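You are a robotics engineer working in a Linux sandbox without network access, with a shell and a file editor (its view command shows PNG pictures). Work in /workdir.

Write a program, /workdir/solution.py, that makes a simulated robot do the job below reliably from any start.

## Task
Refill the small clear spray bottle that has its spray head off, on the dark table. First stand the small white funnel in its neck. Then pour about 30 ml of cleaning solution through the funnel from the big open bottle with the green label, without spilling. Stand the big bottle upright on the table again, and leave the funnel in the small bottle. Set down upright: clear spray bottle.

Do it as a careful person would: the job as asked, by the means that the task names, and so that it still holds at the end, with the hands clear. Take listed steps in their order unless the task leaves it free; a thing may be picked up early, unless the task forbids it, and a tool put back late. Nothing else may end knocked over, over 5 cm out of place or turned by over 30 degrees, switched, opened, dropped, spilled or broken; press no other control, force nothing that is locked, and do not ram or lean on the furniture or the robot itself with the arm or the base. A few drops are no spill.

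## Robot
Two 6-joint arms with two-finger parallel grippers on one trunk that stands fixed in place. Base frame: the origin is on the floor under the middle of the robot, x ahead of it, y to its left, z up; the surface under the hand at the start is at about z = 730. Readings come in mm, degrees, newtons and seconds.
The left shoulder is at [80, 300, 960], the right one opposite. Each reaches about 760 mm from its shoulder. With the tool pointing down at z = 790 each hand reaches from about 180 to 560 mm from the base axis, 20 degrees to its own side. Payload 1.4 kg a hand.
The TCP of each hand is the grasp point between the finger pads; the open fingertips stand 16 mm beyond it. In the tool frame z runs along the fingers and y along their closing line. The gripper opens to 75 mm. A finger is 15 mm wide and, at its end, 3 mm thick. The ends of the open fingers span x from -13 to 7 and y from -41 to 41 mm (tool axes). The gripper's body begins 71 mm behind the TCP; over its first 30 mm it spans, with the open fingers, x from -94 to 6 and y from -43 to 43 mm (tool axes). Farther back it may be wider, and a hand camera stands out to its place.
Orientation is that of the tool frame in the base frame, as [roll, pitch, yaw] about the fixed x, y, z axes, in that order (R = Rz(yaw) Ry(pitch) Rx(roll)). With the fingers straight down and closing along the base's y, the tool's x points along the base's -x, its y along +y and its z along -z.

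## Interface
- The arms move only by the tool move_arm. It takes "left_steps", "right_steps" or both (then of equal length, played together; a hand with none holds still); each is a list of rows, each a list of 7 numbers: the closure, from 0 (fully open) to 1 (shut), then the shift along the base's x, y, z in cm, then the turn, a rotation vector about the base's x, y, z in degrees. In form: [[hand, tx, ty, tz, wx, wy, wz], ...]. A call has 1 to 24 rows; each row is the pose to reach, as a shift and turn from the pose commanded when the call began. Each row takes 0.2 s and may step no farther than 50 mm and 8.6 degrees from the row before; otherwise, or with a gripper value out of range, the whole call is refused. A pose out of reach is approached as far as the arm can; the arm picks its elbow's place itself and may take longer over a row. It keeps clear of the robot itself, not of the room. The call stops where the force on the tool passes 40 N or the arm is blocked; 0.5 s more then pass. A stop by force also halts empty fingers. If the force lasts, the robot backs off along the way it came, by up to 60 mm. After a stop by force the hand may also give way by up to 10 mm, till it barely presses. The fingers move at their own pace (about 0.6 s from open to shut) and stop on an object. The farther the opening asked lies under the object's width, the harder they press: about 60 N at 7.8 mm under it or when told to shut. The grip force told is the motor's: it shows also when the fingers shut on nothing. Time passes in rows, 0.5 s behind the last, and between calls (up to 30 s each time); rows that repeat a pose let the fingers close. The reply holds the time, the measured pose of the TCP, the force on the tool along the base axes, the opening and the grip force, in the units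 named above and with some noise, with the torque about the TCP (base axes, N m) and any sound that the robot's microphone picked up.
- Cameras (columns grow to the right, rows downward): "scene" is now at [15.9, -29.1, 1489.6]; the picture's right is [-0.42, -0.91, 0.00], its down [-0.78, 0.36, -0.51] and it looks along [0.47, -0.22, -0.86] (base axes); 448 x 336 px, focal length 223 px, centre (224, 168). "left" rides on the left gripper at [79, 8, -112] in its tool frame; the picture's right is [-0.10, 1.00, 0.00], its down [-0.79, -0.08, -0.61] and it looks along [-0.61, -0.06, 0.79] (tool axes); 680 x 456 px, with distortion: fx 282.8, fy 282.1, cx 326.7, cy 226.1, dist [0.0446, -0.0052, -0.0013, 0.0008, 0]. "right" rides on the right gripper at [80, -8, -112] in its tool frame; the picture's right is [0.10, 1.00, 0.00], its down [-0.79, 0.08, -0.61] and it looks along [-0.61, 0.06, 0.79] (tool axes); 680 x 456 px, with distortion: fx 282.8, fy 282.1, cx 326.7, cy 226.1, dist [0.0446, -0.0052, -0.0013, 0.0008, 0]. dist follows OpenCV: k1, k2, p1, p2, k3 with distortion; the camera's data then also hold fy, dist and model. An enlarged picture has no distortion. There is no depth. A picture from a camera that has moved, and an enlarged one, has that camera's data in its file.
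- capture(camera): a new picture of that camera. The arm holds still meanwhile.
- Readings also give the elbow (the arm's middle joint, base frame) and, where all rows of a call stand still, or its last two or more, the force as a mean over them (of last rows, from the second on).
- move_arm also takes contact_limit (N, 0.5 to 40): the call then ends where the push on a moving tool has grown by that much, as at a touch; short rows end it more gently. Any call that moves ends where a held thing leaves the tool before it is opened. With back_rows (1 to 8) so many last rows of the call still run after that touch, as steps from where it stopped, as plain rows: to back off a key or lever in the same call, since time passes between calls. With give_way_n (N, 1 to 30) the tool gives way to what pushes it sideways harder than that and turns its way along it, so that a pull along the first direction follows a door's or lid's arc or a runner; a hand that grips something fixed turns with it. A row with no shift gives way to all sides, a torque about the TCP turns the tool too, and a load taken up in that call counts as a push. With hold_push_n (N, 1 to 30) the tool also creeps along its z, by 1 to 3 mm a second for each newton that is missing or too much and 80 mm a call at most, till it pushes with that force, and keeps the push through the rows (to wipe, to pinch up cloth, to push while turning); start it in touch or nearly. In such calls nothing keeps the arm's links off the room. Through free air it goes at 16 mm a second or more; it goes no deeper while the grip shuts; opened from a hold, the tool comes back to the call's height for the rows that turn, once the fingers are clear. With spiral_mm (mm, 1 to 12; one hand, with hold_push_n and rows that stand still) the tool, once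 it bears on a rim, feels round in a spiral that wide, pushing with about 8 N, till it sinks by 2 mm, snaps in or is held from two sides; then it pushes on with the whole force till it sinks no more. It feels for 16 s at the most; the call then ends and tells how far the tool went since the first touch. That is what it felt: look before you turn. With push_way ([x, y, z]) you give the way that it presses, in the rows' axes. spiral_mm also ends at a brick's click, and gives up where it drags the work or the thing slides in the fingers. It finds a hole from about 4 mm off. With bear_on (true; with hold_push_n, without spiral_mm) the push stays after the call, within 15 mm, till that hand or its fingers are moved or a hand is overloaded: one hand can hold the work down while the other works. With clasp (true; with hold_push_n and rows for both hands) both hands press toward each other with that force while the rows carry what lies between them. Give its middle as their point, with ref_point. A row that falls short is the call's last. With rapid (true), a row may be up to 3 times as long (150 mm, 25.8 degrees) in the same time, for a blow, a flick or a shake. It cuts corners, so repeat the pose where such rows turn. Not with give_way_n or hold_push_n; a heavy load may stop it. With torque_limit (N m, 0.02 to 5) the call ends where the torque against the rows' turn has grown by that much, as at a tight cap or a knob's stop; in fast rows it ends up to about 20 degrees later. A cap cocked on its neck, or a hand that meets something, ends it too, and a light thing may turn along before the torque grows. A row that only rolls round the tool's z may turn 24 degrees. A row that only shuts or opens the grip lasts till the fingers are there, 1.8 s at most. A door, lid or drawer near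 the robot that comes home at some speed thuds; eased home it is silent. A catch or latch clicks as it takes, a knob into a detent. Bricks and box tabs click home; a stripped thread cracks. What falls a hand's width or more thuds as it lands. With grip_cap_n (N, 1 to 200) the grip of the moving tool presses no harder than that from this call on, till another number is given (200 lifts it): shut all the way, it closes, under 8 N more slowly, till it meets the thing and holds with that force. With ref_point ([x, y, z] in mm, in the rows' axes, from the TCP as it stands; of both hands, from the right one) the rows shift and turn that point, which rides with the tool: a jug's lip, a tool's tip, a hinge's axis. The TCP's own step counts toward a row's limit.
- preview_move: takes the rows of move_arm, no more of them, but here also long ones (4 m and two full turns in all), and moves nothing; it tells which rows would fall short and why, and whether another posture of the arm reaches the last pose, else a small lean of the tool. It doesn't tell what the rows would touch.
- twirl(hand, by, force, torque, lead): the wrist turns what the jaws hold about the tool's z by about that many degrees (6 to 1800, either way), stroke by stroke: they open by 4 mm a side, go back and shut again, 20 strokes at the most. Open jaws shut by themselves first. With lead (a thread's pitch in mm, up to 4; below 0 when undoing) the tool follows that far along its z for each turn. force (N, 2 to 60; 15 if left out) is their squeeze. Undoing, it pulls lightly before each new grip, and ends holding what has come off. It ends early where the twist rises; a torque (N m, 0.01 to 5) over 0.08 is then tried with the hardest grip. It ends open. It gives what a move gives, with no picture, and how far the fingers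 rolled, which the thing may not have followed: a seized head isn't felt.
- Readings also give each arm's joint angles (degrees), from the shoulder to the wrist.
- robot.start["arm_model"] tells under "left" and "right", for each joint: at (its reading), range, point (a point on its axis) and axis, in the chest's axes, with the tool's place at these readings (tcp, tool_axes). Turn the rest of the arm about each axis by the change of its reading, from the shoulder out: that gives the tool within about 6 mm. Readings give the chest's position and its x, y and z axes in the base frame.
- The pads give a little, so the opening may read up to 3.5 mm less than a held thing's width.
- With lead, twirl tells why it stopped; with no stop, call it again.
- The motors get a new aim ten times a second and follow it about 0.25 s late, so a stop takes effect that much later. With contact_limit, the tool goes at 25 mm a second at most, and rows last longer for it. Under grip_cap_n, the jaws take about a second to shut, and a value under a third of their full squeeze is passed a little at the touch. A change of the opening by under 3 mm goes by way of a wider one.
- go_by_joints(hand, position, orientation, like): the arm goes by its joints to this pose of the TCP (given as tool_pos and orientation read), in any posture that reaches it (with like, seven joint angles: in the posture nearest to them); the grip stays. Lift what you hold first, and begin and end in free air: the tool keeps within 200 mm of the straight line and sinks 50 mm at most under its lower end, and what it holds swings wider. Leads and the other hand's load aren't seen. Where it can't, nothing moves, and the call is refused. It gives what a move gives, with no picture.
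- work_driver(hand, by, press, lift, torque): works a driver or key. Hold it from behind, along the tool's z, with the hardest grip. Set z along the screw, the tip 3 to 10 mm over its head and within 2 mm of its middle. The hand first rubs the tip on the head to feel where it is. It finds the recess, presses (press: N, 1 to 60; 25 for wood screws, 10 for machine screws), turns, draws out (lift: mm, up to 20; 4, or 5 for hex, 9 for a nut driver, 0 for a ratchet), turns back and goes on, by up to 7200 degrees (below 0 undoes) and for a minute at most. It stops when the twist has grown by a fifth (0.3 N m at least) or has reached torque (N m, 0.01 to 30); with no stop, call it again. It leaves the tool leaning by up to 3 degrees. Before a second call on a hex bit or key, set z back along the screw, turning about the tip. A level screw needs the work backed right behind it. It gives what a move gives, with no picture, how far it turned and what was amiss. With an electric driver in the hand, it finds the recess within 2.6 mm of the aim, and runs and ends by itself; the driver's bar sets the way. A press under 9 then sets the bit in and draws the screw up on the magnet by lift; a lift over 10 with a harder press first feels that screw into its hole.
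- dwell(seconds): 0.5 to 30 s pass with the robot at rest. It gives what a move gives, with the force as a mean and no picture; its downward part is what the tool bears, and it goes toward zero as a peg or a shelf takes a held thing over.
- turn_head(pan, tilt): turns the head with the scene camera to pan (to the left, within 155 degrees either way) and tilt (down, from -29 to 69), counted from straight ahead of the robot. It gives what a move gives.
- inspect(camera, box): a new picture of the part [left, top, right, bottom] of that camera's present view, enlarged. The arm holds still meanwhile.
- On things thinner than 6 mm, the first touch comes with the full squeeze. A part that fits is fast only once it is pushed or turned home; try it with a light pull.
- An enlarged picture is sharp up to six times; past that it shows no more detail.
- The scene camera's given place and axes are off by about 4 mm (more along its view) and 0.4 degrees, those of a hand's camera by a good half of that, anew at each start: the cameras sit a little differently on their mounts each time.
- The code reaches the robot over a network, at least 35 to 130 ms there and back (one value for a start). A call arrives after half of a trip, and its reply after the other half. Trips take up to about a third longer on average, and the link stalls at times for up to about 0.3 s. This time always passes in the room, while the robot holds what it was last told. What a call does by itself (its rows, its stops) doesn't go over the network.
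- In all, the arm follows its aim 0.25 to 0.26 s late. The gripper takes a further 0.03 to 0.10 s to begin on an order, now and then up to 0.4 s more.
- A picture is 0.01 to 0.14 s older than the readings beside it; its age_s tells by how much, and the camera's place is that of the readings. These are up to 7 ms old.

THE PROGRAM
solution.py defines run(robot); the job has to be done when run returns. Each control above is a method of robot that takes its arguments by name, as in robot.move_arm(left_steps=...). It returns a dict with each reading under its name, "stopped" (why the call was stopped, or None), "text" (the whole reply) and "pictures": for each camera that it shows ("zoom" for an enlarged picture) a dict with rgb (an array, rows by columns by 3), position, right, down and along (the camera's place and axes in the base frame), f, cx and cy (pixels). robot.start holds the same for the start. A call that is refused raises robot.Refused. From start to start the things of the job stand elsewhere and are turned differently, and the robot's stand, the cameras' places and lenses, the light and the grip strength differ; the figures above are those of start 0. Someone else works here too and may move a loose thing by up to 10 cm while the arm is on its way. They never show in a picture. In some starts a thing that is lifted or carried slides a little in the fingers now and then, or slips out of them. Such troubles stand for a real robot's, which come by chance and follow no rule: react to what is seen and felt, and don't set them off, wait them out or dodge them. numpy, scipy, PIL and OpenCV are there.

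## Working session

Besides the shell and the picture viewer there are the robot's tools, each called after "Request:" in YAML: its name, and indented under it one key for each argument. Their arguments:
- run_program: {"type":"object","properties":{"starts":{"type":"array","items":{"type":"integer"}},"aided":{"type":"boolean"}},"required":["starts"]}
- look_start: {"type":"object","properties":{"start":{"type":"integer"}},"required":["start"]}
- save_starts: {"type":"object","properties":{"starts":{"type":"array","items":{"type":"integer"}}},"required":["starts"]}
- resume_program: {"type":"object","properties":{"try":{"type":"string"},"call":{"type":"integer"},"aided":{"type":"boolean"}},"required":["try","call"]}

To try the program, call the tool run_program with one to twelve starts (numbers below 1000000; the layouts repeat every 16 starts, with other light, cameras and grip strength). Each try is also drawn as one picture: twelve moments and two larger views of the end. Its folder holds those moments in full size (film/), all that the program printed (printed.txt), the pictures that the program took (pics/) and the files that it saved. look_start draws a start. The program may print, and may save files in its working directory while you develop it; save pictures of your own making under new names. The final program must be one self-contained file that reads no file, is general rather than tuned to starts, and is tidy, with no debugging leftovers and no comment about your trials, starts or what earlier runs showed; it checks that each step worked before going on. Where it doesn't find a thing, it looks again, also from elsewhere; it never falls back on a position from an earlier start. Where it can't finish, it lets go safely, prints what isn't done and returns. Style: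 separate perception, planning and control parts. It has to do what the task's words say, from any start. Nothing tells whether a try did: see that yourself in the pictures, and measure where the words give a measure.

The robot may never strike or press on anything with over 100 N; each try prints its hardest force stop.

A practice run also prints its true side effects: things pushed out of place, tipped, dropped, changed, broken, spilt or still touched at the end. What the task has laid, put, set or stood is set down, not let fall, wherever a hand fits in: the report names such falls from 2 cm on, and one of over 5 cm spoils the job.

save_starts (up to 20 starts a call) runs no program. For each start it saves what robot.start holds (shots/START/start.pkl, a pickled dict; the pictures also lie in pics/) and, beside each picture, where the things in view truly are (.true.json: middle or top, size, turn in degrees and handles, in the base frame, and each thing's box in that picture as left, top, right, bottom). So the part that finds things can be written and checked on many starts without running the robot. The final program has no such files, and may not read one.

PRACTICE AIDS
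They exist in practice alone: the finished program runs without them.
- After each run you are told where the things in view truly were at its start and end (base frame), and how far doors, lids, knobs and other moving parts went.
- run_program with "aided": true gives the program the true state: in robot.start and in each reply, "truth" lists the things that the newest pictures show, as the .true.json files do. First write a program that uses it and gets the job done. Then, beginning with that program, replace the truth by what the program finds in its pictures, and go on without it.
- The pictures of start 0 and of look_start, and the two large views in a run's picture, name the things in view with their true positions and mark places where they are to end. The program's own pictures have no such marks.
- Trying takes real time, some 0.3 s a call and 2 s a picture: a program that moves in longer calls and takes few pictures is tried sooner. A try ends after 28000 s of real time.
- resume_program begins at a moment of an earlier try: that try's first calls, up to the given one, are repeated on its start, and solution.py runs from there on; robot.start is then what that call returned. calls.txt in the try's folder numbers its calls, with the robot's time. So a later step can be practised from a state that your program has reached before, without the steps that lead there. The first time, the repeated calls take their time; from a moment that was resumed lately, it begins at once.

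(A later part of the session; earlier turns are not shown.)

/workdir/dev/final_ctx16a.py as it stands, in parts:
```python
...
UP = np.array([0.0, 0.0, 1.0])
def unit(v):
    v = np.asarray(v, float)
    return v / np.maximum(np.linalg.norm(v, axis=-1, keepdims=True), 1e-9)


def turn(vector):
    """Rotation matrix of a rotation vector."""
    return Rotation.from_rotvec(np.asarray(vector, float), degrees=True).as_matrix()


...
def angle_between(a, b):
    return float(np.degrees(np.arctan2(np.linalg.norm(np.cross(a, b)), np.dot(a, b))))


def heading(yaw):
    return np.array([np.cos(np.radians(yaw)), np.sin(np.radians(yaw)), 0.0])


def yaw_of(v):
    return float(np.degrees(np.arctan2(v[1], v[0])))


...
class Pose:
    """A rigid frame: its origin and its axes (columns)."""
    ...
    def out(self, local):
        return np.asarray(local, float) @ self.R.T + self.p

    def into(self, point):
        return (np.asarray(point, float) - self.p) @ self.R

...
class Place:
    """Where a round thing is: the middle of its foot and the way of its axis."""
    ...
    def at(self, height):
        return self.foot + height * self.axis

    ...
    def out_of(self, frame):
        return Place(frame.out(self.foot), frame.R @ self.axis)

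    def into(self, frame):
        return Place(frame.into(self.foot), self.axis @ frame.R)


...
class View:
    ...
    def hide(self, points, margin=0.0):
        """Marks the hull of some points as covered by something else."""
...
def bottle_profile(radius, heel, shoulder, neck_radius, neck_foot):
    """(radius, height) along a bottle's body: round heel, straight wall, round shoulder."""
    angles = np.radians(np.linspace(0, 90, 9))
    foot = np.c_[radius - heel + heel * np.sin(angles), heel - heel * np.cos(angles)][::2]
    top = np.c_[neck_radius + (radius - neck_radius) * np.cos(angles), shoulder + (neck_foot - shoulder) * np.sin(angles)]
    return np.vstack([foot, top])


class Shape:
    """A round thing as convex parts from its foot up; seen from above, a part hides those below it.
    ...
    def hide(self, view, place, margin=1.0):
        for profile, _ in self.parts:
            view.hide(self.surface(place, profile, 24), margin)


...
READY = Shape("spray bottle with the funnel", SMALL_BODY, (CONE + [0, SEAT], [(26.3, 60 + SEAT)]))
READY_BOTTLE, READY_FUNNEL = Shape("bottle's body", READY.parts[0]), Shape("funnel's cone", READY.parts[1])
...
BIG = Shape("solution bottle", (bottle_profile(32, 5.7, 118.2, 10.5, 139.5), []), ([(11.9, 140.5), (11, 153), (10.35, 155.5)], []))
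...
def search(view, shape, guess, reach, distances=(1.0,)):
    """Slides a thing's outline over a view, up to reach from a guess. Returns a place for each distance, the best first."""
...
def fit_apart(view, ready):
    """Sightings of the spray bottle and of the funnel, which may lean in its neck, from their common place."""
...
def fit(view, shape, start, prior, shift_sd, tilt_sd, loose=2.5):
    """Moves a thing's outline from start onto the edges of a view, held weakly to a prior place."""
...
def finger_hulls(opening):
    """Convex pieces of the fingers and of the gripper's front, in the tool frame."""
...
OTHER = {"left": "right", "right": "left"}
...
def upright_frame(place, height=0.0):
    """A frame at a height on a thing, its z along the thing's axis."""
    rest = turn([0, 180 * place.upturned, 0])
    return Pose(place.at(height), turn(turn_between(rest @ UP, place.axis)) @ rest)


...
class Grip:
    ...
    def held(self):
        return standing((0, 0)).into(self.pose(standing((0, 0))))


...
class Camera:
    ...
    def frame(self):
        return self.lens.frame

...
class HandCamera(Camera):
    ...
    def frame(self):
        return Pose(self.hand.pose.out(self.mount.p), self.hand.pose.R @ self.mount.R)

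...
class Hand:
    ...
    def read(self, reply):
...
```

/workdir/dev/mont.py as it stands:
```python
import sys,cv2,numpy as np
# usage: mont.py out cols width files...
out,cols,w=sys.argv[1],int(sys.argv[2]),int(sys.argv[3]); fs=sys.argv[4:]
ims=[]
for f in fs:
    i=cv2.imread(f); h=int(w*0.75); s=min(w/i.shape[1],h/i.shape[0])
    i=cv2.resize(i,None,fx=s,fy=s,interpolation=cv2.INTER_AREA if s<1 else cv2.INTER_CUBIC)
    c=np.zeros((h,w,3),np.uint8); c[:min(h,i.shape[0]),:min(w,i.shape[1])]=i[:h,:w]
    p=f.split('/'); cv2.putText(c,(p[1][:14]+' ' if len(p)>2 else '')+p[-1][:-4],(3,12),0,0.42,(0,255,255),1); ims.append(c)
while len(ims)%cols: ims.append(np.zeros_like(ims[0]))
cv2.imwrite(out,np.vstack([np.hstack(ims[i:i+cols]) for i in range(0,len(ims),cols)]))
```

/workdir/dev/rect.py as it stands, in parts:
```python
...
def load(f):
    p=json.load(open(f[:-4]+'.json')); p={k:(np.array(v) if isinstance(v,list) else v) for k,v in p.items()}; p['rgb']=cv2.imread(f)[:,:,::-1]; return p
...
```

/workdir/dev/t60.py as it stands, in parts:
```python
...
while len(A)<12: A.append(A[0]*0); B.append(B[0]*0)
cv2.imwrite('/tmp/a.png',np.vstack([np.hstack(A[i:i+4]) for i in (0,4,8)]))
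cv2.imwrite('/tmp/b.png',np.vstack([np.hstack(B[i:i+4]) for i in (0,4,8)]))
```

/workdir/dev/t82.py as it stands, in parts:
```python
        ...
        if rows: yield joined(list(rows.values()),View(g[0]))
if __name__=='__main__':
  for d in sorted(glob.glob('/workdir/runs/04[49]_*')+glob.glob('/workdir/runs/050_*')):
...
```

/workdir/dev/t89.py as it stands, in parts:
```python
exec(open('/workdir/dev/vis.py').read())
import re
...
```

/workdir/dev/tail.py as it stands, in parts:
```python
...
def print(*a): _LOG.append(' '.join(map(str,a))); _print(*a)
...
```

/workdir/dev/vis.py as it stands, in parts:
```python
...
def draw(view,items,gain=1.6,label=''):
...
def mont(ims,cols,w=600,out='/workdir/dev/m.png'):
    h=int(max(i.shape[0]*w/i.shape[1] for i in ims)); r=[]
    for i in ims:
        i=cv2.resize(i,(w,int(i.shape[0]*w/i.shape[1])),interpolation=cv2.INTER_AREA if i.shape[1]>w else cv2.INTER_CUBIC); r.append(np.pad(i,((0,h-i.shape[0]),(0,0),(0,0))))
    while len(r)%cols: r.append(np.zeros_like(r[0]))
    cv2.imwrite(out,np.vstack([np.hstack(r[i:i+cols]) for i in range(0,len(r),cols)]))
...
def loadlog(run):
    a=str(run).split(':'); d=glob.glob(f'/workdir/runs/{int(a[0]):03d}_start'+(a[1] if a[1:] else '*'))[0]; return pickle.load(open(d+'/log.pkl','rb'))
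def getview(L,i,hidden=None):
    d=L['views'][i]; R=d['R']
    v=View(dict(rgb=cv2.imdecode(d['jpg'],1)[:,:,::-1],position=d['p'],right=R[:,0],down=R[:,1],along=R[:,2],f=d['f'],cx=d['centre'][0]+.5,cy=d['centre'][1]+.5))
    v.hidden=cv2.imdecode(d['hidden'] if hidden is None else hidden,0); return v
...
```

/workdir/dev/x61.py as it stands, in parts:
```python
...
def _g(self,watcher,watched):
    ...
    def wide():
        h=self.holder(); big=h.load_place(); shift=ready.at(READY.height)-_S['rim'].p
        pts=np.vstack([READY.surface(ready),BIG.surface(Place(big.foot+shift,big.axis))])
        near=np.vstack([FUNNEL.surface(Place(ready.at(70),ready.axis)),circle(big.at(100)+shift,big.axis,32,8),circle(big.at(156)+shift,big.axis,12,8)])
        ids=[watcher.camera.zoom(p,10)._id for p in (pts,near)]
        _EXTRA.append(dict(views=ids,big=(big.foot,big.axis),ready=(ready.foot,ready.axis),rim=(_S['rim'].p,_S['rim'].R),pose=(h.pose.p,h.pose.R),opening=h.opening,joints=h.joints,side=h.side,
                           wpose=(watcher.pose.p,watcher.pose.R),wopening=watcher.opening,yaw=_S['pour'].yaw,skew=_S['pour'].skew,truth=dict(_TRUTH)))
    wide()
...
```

```bash
cd /workdir; cat > dev/t90.py <<'E'
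exec(open('/workdir/dev/vis.py').read())
ims=[]
for d in sorted(glob.glob('/workdir/runs/044_*')):
    L=pickle.load(open(d+'/log.pkl','rb'))
    for X in L['extra'][-1:]:
        v=getview(L,X['views'][0]); big=Place(*X['big']); ready=Place(*X['ready']); rim=Pose(*X['rim'])
        shift=ready.at(128)-rim.p
        ray=unit((ready.at(128)-v.frame.p)*[1,1,0])
        im=draw(v,[(READY,ready,(0,255,0)),(BIG,Place(big.foot+shift,big.axis),(0,0,255))],1.3,'')[::-1,::-1].copy()
        cv2.putText(im,'%s view angle %.0f'%(d[-3:],angle_between(ray,heading(X['yaw']))),(3,20),0,0.7,(0,255,255),2); ims.append(im)
mont(ims,3,640)
E
python3 dev/t90.py
```

```text
(no output)
```

View /workdir/dev/m.png

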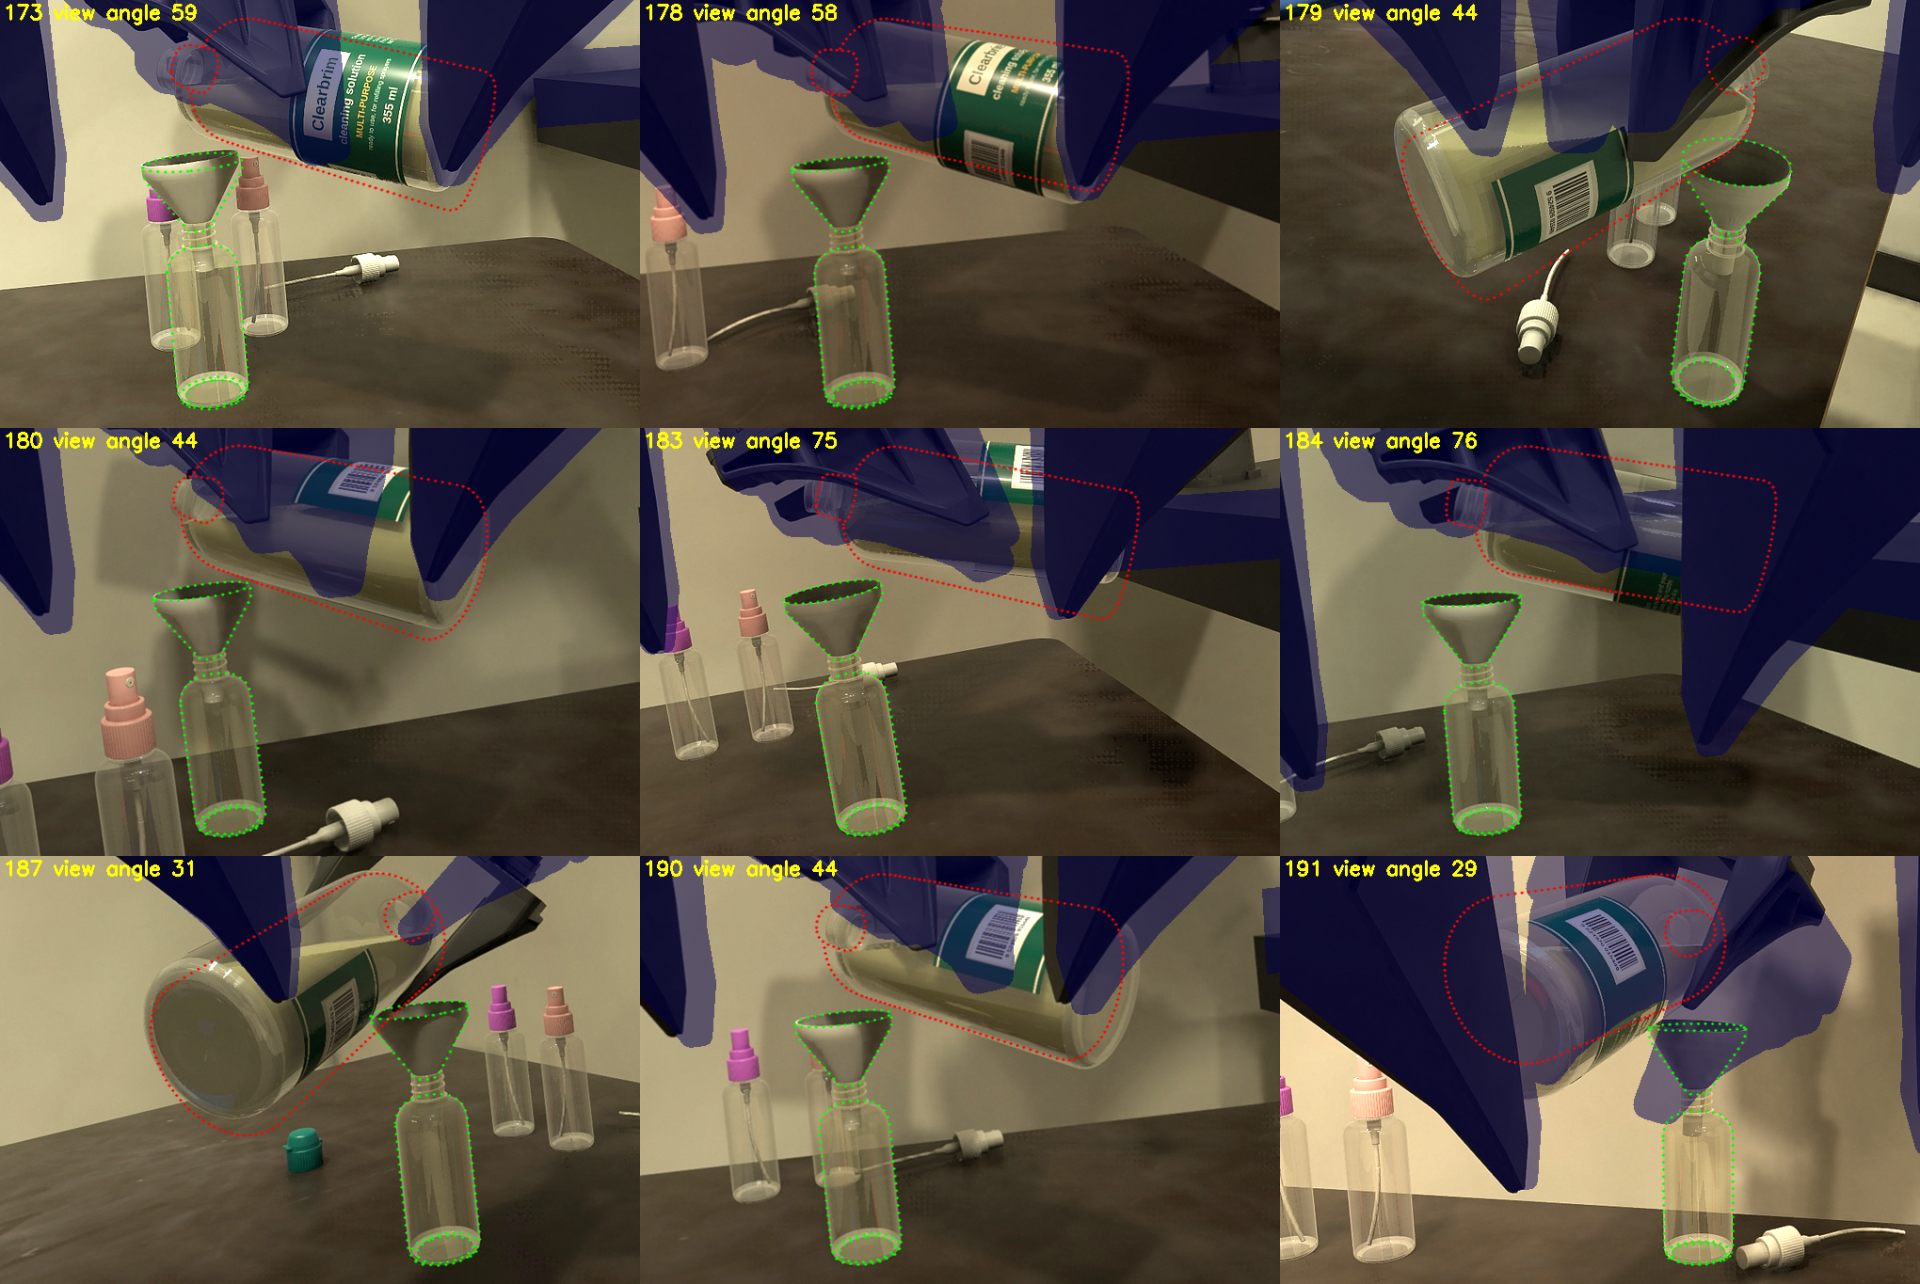

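```bash
cd /workdir; sed -n '118,175p' runs/055_start228/calls.txt | cut -c1-150; ls runs/055_start228/pics | sed -n '130,330p' | grep png | tr '\n' ' '
```

```text
118 156.6 s inspect
119 161.1 s move_arm
120 165.5 s move_arm
121 165.5 s inspect
122 165.6 s inspect
123 167.2 s move_arm
124 167.2 s inspect
125 167.3 s inspect
126 170.3 s move_arm
127 171.9 s move_arm
128 172.0 s inspect
129 172.1 s inspect
130 172.2 s inspect
131 173.4 s move_arm
132 173.5 s inspect
133 173.6 s inspect
134 174.6 s move_arm
135 174.6 s inspect
136 174.7 s inspect
137 175.9 s move_arm
138 175.9 s inspect
139 176.1 s inspect
140 177.0 s move_arm
141 177.1 s inspect
142 177.2 s inspect
143 178.4 s move_arm
144 178.4 s inspect
145 178.5 s inspect
146 179.7 s move_arm
147 179.7 s inspect
148 179.8 s inspect
149 181.0 s move_arm
150 181.0 s inspect
151 181.2 s inspect
152 182.3 s move_arm
153 182.4 s inspect
154 182.5 s inspect
155 183.7 s move_arm
156 183.7 s inspect
157 183.8 s inspect
158 185.0 s move_arm
159 185.0 s inspect
160 185.1 s inspect
161 186.3 s move_arm
162 186.3 s inspect
163 186.5 s inspect
164 187.6 s move_arm
165 187.7 s inspect
166 187.8 s inspect
167 189.0 s move_arm
168 189.0 s inspect
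169 189.1 s inspect
170 190.3 s move_arm
171 190.4 s inspect
172 190.5 s inspect
173 191.6 s move_arm
174 191.7 s inspect
175 191.8 s inspect
151_zoom.png 152_zoom.png 153_zoom.png 155_zoom.png 156_zoom.png 158_zoom.png 159_zoom.png 161_zoom.png 162_zoom.png 164_zoom.png 165_zoom.png 167_zoom.png 168_zoom.png 171_zoom.png 172_zoom.png 174_zoom.png 175_zoom.png 177_zoom.png 178_zoom.png 180_zoom.png 181_zoom.png 183_zoom.png 184_zoom.png 186_zoom.png 187_zoom.png 189_zoom.png 190_zoom.png 192_zoom.png 193_zoom.png 196_zoom.png 197_zoom.png 199_zoom.png 200_zoom.png 202_zoom.png 203_zoom.png 205_zoom.png 206_zoom.png 209_zoom.png 213_zoom.png 217_zoom.png 219_zoom.png 232_zoom.png 233_zoom.png 234_zoom.png 235_zoom.png 236_zoom.png 237_zoom.png 238_zoom.png 
```

```bash
cd /workdir; ls runs/055_start228/pics | grep png | tr '\n' ' ' | cut -c500-1200; echo; P=runs/055_start228/pics; ls $P/*png | awk -F/ '{n=substr($4,1,3)+0; if(n>=132 && n<=153) print}' | tr '\n' ' ' > /tmp/l; python3 dev/mont.py dev/m.png 4 480 $(cat /tmp/l) $P/186_zoom.png $P/189_zoom.png $P/192_zoom.png
```

```text
_zoom.png 083_zoom.png 086_zoom.png 088_zoom.png 090_zoom.png 093_zoom.png 096_zoom.png 108_zoom.png 109_zoom.png 110_zoom.png 111_zoom.png 112_zoom.png 113_zoom.png 114_zoom.png 118_zoom.png 121_zoom.png 123_zoom.png 125_zoom.png 128_zoom.png 130_zoom.png 133_zoom.png 139_zoom.png 143_zoom.png 144_zoom.png 146_zoom.png 147_zoom.png 151_zoom.png 152_zoom.png 153_zoom.png 155_zoom.png 156_zoom.png 158_zoom.png 159_zoom.png 161_zoom.png 162_zoom.png 164_zoom.png 165_zoom.png 167_zoom.png 168_zoom.png 171_zoom.png 172_zoom.png 174_zoom.png 175_zoom.png 177_zoom.png 178_zoom.png 180_zoom.png 181_zoom.png 183_zoom.png 184_zoom.png 186_zoom.png 187_zoom.png 189_zoom.png 190_zoom.png 192_zoom.png 19
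```

View /workdir/dev/m.png

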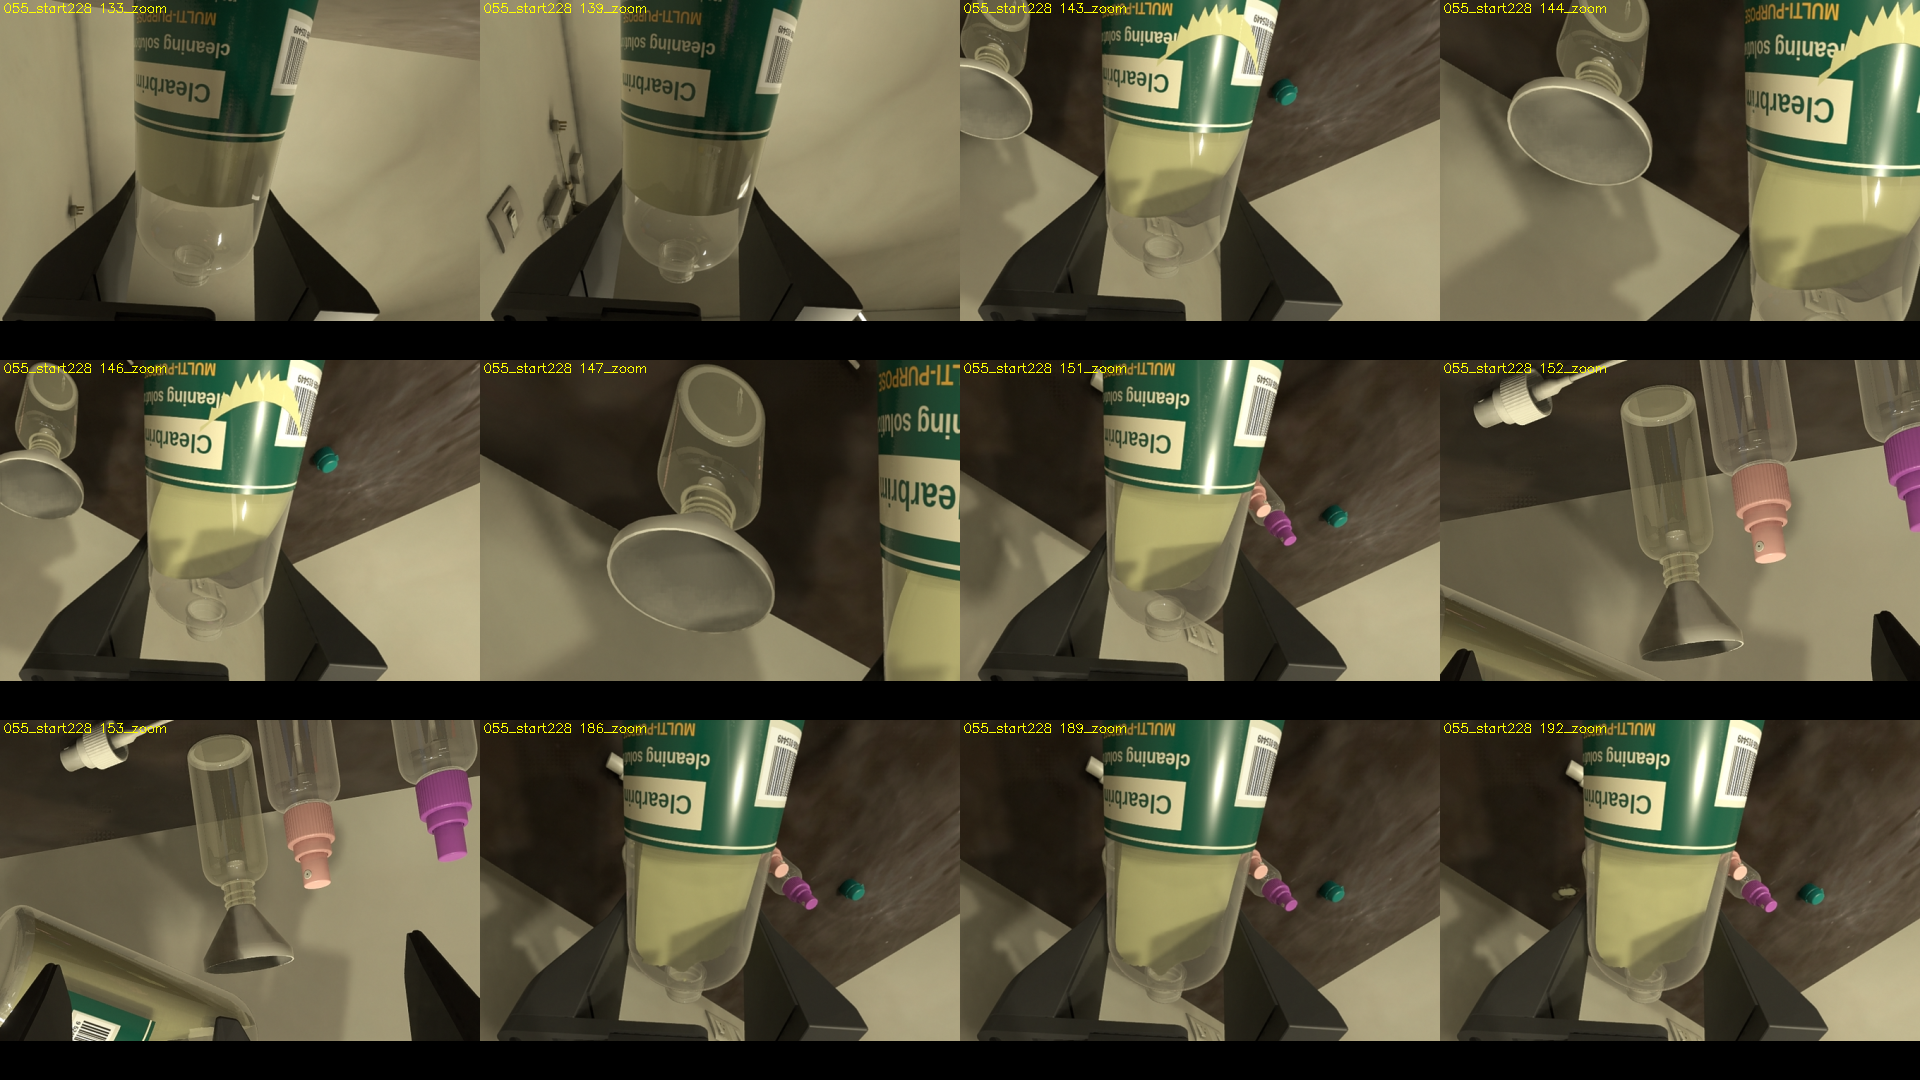

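```bash
cd /workdir; cat > dev/t91.py <<'E'
# dataset of watcher pictures before the flow, with beliefs and truth -> dev/watch.pkl
exec(open('/workdir/dev/vis.py').read())
import re
nums=lambda s:np.array(s.split(),float)
rows=[]
for d in [d for a in sys.argv[1:] for d in sorted(glob.glob('/workdir/runs/'+a))]:
    if not os.path.exists(d+'/log.pkl'): continue
    L=pickle.load(open(d+'/log.pkl','rb')); T=open(d+'/log.txt').read().split('\n')
    lv=[i for i,l in enumerate(T) if ' level ' in l]
    if not lv or not L['truth']: continue
    k=next((i for i in lv if float(T[i].split()[5])>3),None)
    if k is None: continue
    plan=[l for l in T[:k] if ' plan ' in l and 'Pour' in l][-1]; yaw,skew=map(float,re.search(r'Pour\(yaw=\(?(-?\d+)\)?, skew=(-?\d+)',plan).groups())
    side=re.search(r"\['(\w+)'",plan).group(1)
    ri=[i for i in range(k) if ' rim [' in T[i]][-1]
    rim,lean=[nums(x) for x in re.findall(r'\[([-\d. ]+)\]',T[ri])[:2]]
    rim=upright_frame(Place(rim,unit(np.r_[np.radians(lean),1])))
    wi=[i for i in range(ri,k) if ' sight ' in T[i] and 'with the funnel' in T[i]][-1]
    wf,wa=[nums(x) for x in re.findall(r'\[([-\d. ]+)\]',T[wi])[:2]]
    hl=[l for l in T[:ri] if ' held [' in l][-1]; c,a=[nums(x) for x in re.findall(r'\[([-\d. ]+)\]',hl)[:2]]; a=unit(a); held=Place(c-78*a,a)
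    for i in [i for i in lv if wi<i<k]:
        call=int(T[i].split()[1][1:]); vi=int(T[i].split()[3][1:])-1
        r=[c for c in L['calls'][:call] if side+'_tool_pos' in c[2]][-1][2]
        P={s:Pose(np.array(r[s+'_tool_pos']),Rotation.from_euler('xyz',r[s+'_orientation'],degrees=True).as_matrix()) for s in OTHER}
        tr={t['name']:t for c in L['calls'][:call][-3:] for t in c[2].get('truth',[])}
        if 'solution bottle' not in tr or 'small white funnel' not in tr: continue
        rows.append(dict(n=d.split('/')[-1],view=L['views'][vi],yaw=yaw,skew=skew,side=side,rim=(rim.p,rim.R),ready=(wf,unit(np.r_[np.radians(wa),1])),held=(held.foot,held.axis),
            pose=(P[side].p,P[side].R),wpose=(P[OTHER[side]].p,P[OTHER[side]].R),opening=r[side+'_opening'],wopening=r[OTHER[side]+'_opening'],B=tr['solution bottle'],F=tr['small white funnel']))
pickle.dump(rows,open('/workdir/dev/watch.pkl','wb')); print(len(rows),len({r['n'] for r in rows}))
E
python3 dev/t91.py '038_*' '039_*' '040_*' '044_*' '049_*'
cat > dev/t92.py <<'E'
exec(open('/workdir/dev/vis.py').read())
W=pickle.load(open('/workdir/dev/watch.pkl','rb'))
def prep(r):
    v=getview({'views':[r['view']]},0); v.hidden[:]=0
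    ready=Place(*r['ready']); rim=Pose(*r['rim']); pose=Pose(*r['pose']); big=Place(*r['held']).out_of(pose)
    for hull in finger_hulls(r['wopening']): v.hide(Pose(*r['wpose']).out(hull),1.5)
    bottle,funnel=fit_apart(v,ready)
    wrim=Pose(funnel.place.at(128),upright_frame(bottle.place).R)
    return v,rim,wrim,big,pose,funnel
if __name__=='__main__':
    ims=[]
    for n in sorted({r['n'] for r in W})[int(sys.argv[1]):][:16]:
        r=[r for r in W if r['n']==n]; r=r[min(4,len(r)-1)]
        v,rim,wrim,big,pose,funnel=prep(r)
        ray=unit((wrim.p-v.frame.p)*[1,1,0])
        im=draw(v,[(BIG,big.into(rim).out_of(wrim),(0,0,255))],1.3,'')[::-1,::-1][:260].copy()
        cv2.putText(im,'%s view angle %.0f t%d'%(n,angle_between(ray,heading(r['yaw'])),r['B']['tilt']),(3,250),0,0.7,(0,255,255),2); ims.append(im)
    mont(ims,3,640)
E
python3 dev/t92.py 26
```

```text
427 47
```

View /workdir/dev/m.png

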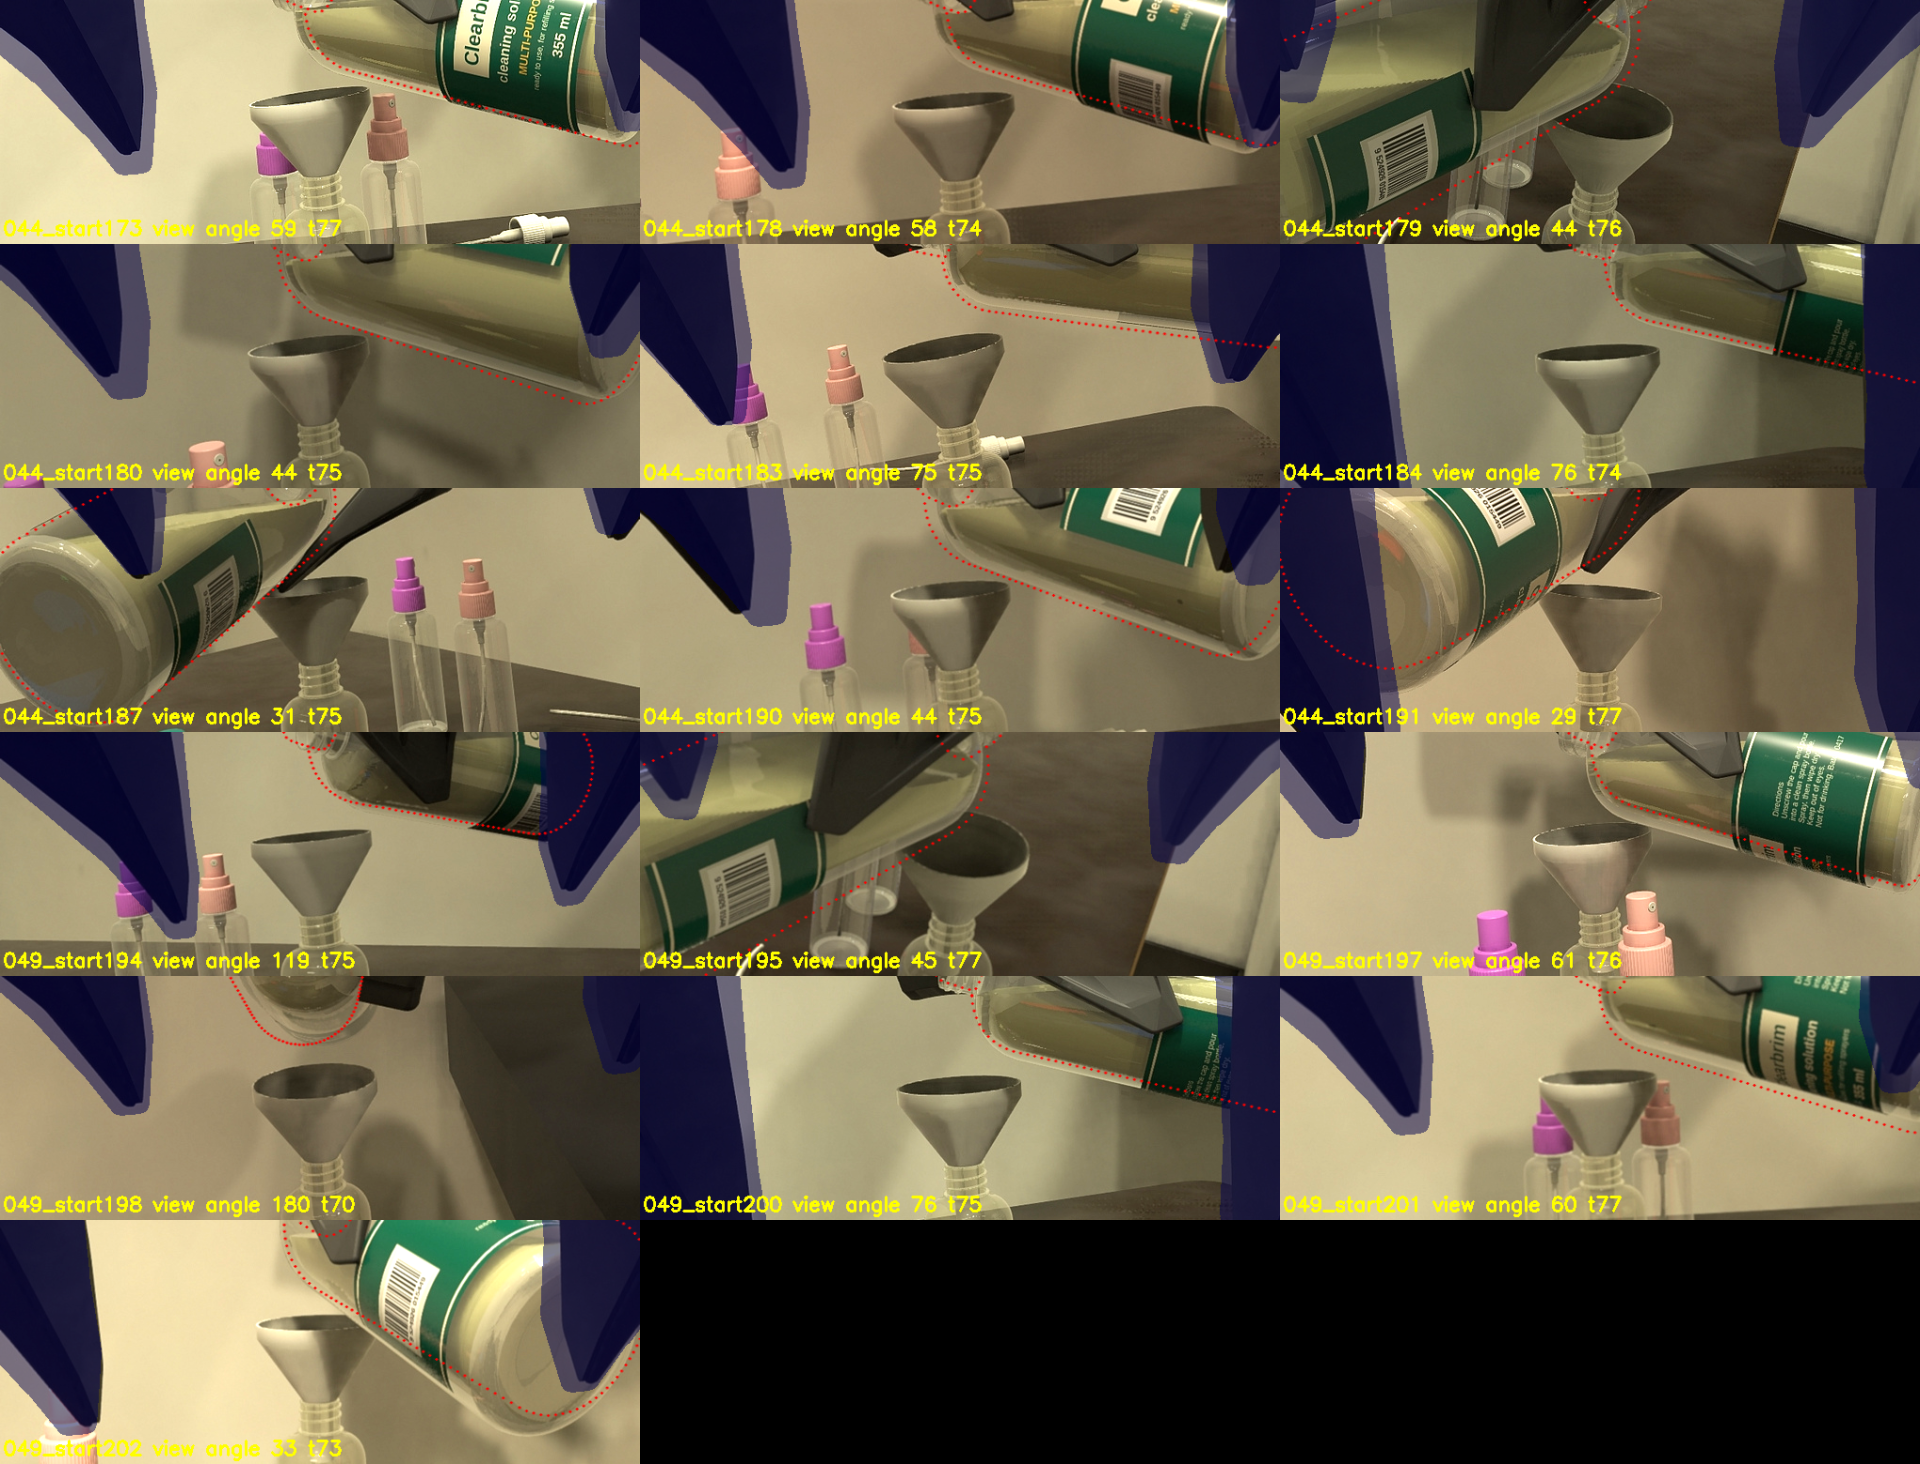

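```bash
cd /workdir; cat > dev/t93.py <<'E'
exec(open('/workdir/dev/t92.py').read().split("if __name__")[0])
class Tipped:
    name,height='tipped',2*130.0
    def __init__(s,wall):
        s.shapes=[Shape('o',*BIG.parts[:1],lowest=5.0)]
        if wall: s.shapes+=[Shape('i',(bottle_profile(32-wall,4,118.2,10.5-wall+1,139.5-wall)+[0,0],[]),lowest=10.0)]
    def outline(s,view,place,count=160):
        P,N=map(np.vstack,zip(*(sh.outline(view,place,count) for sh in s.shapes)))
        keep=((P-place.foot)@place.axis<137)&(P[:,2]<place.at(156)[2]-12)
        return P[keep],N[keep]
def estimate(r,shape):
    v,rim,wrim,big,pose,funnel=prep(r)
    guess=big.into(rim).out_of(wrim)
    READY_FUNNEL.hide(v,funnel.place,1.0)
    to=Pose(wrim.p-wrim.R@rim.R.T@rim.p,wrim.R@rim.R.T)
    lower=min((1,-1),key=lambda s:(pose.R[:,1]*s)[2])
    for hull in finger_hulls(r['opening']):
        pts=to.out(pose.out(hull))
        if np.linalg.norm(pts[np.argmax(hull[:,2])]-v.frame.p)<np.linalg.norm(to.out(pose.p)-v.frame.p): v.hide(pts,3)
    ss=[]
    for tilt in (-4,-2,0,2,4):
        ax=turn(tilt*unit(guess.at(130)-v.frame.p))@guess.axis; g=Place(guess.at(130)-130*ax,ax)
        st=search(v,shape,g,14)[0]
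        ss.append(fit(v,shape,st,guess,4.5,3,1.5))
    s=max(ss,key=lambda s:s.match-0.004*np.linalg.norm(s.place.at(130)-guess.at(130)))
    return v,rim,wrim,big,guess,s
def lip_of(p): return p.at(156)+10.4*unit(np.cross(p.axis,np.cross(p.axis,UP)))
if __name__=='__main__':
    shape=Tipped(float(sys.argv[1])); out=[]; ims=[]
    for n in sorted({r['n'] for r in W}):
        rs=[r for r in W if r['n']==n]
        for r in rs[2:8:2]:
            v,rim,wrim,big,guess,s=estimate(r,shape)
            way=heading(r['yaw']); A=np.c_[way,np.cross(UP,way),UP]
            B,F=r['B'],r['F']; w=unit(big.axis*[1,1,0]); t=np.radians(B['tilt']); c=np.array(B['centre'])-np.array(F['centre'])-30*UP
            true=(c+78*(np.sin(t)*w+np.cos(t)*UP)+10.4*(np.cos(t)*w-np.sin(t)*UP))@A
            bel=rim.into(lip_of(big))@A; est=wrim.into(lip_of(s.place))@A
            ray=unit((wrim.p-v.frame.p)*[1,1,0])
            out.append(dict(n=n,true=true,bel=bel,est=est,ray=ray@A,m=s.match,seen=s.seen))
        im=draw(v,[(shape,guess,(0,0,255)),(shape,s.place,(0,255,0))],1.3,'')[::-1,::-1][:260].copy()
        o=out[-1]; cv2.putText(im,'%s a%.0f m%.2f true %.1f est %.1f'%(n,angle_between(ray,way),s.match,(true-bel)[0],(est-bel)[0]),(3,250),0,0.7,(0,255,255),2); ims.append(im)
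    pickle.dump(out,open('/workdir/dev/west.pkl','wb'))
    mont(ims[-21:],3,640); mont(ims[:-21],3,640,'/tmp/a.png')
    e=np.array([o['true']-o['bel'] for o in out]); d=np.array([o['est']-o['bel'] for o in out])
    print('before',e.mean(0),e.std(0),'after',(e-d).mean(0),(e-d).std(0),'corr',[np.corrcoef(e[:,i],d[:,i])[0,1].round(2) for i in range(3)])
    for n in sorted({o['n'] for o in out}):
        O=[o for o in out if o['n']==n]; print(n,'a%4.0f'%yaw_of(O[0]['ray']),'true',np.mean([o['true']-o['bel'] for o in O],0).round(1),'est ahead',np.array([(o['est']-o['bel'])[0] for o in O]).round(1),'est',np.median([o['est']-o['bel'] for o in O],0).round(1),'m',np.array([o['m'] for o in O]))
E
time python3 dev/t93.py 3.3
```

```text
Traceback (most recent call last):
  File "/workdir/dev/t93.py", line 33, in <module>
    v,rim,wrim,big,guess,s=estimate(r,shape)
                           ~~~~~~~~^^^^^^^^^
  File "/workdir/dev/t93.py", line 23, in estimate
    st=search(v,shape,g,14)[0]
       ~~~~~~^^^^^^^^^^^^^^
  File "<string>", line 352, in search
  File "/workdir/dev/t93.py", line 8, in outline
    P,N=map(np.vstack,zip(*(sh.outline(view,place,count) for sh in s.shapes)))
                      ~~~^^^^^^^^^^^^^^^^^^^^^^^^^^^^^^^^^^^^^^^^^^^^^^^^^^^^
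  File "/workdir/dev/t93.py", line 8, in <genexpr>
    P,N=map(np.vstack,zip(*(sh.outline(view,place,count) for sh in s.shapes)))
                            ~~~~~~~~~~^^^^^^^^^^^^^^^^^^
  File "<string>", line 254, in outline
IndexError: index 85 is out of bounds for axis 0 with size 85

real	0m0.541s
user	0m0.690s
sys	0m0.053s
```

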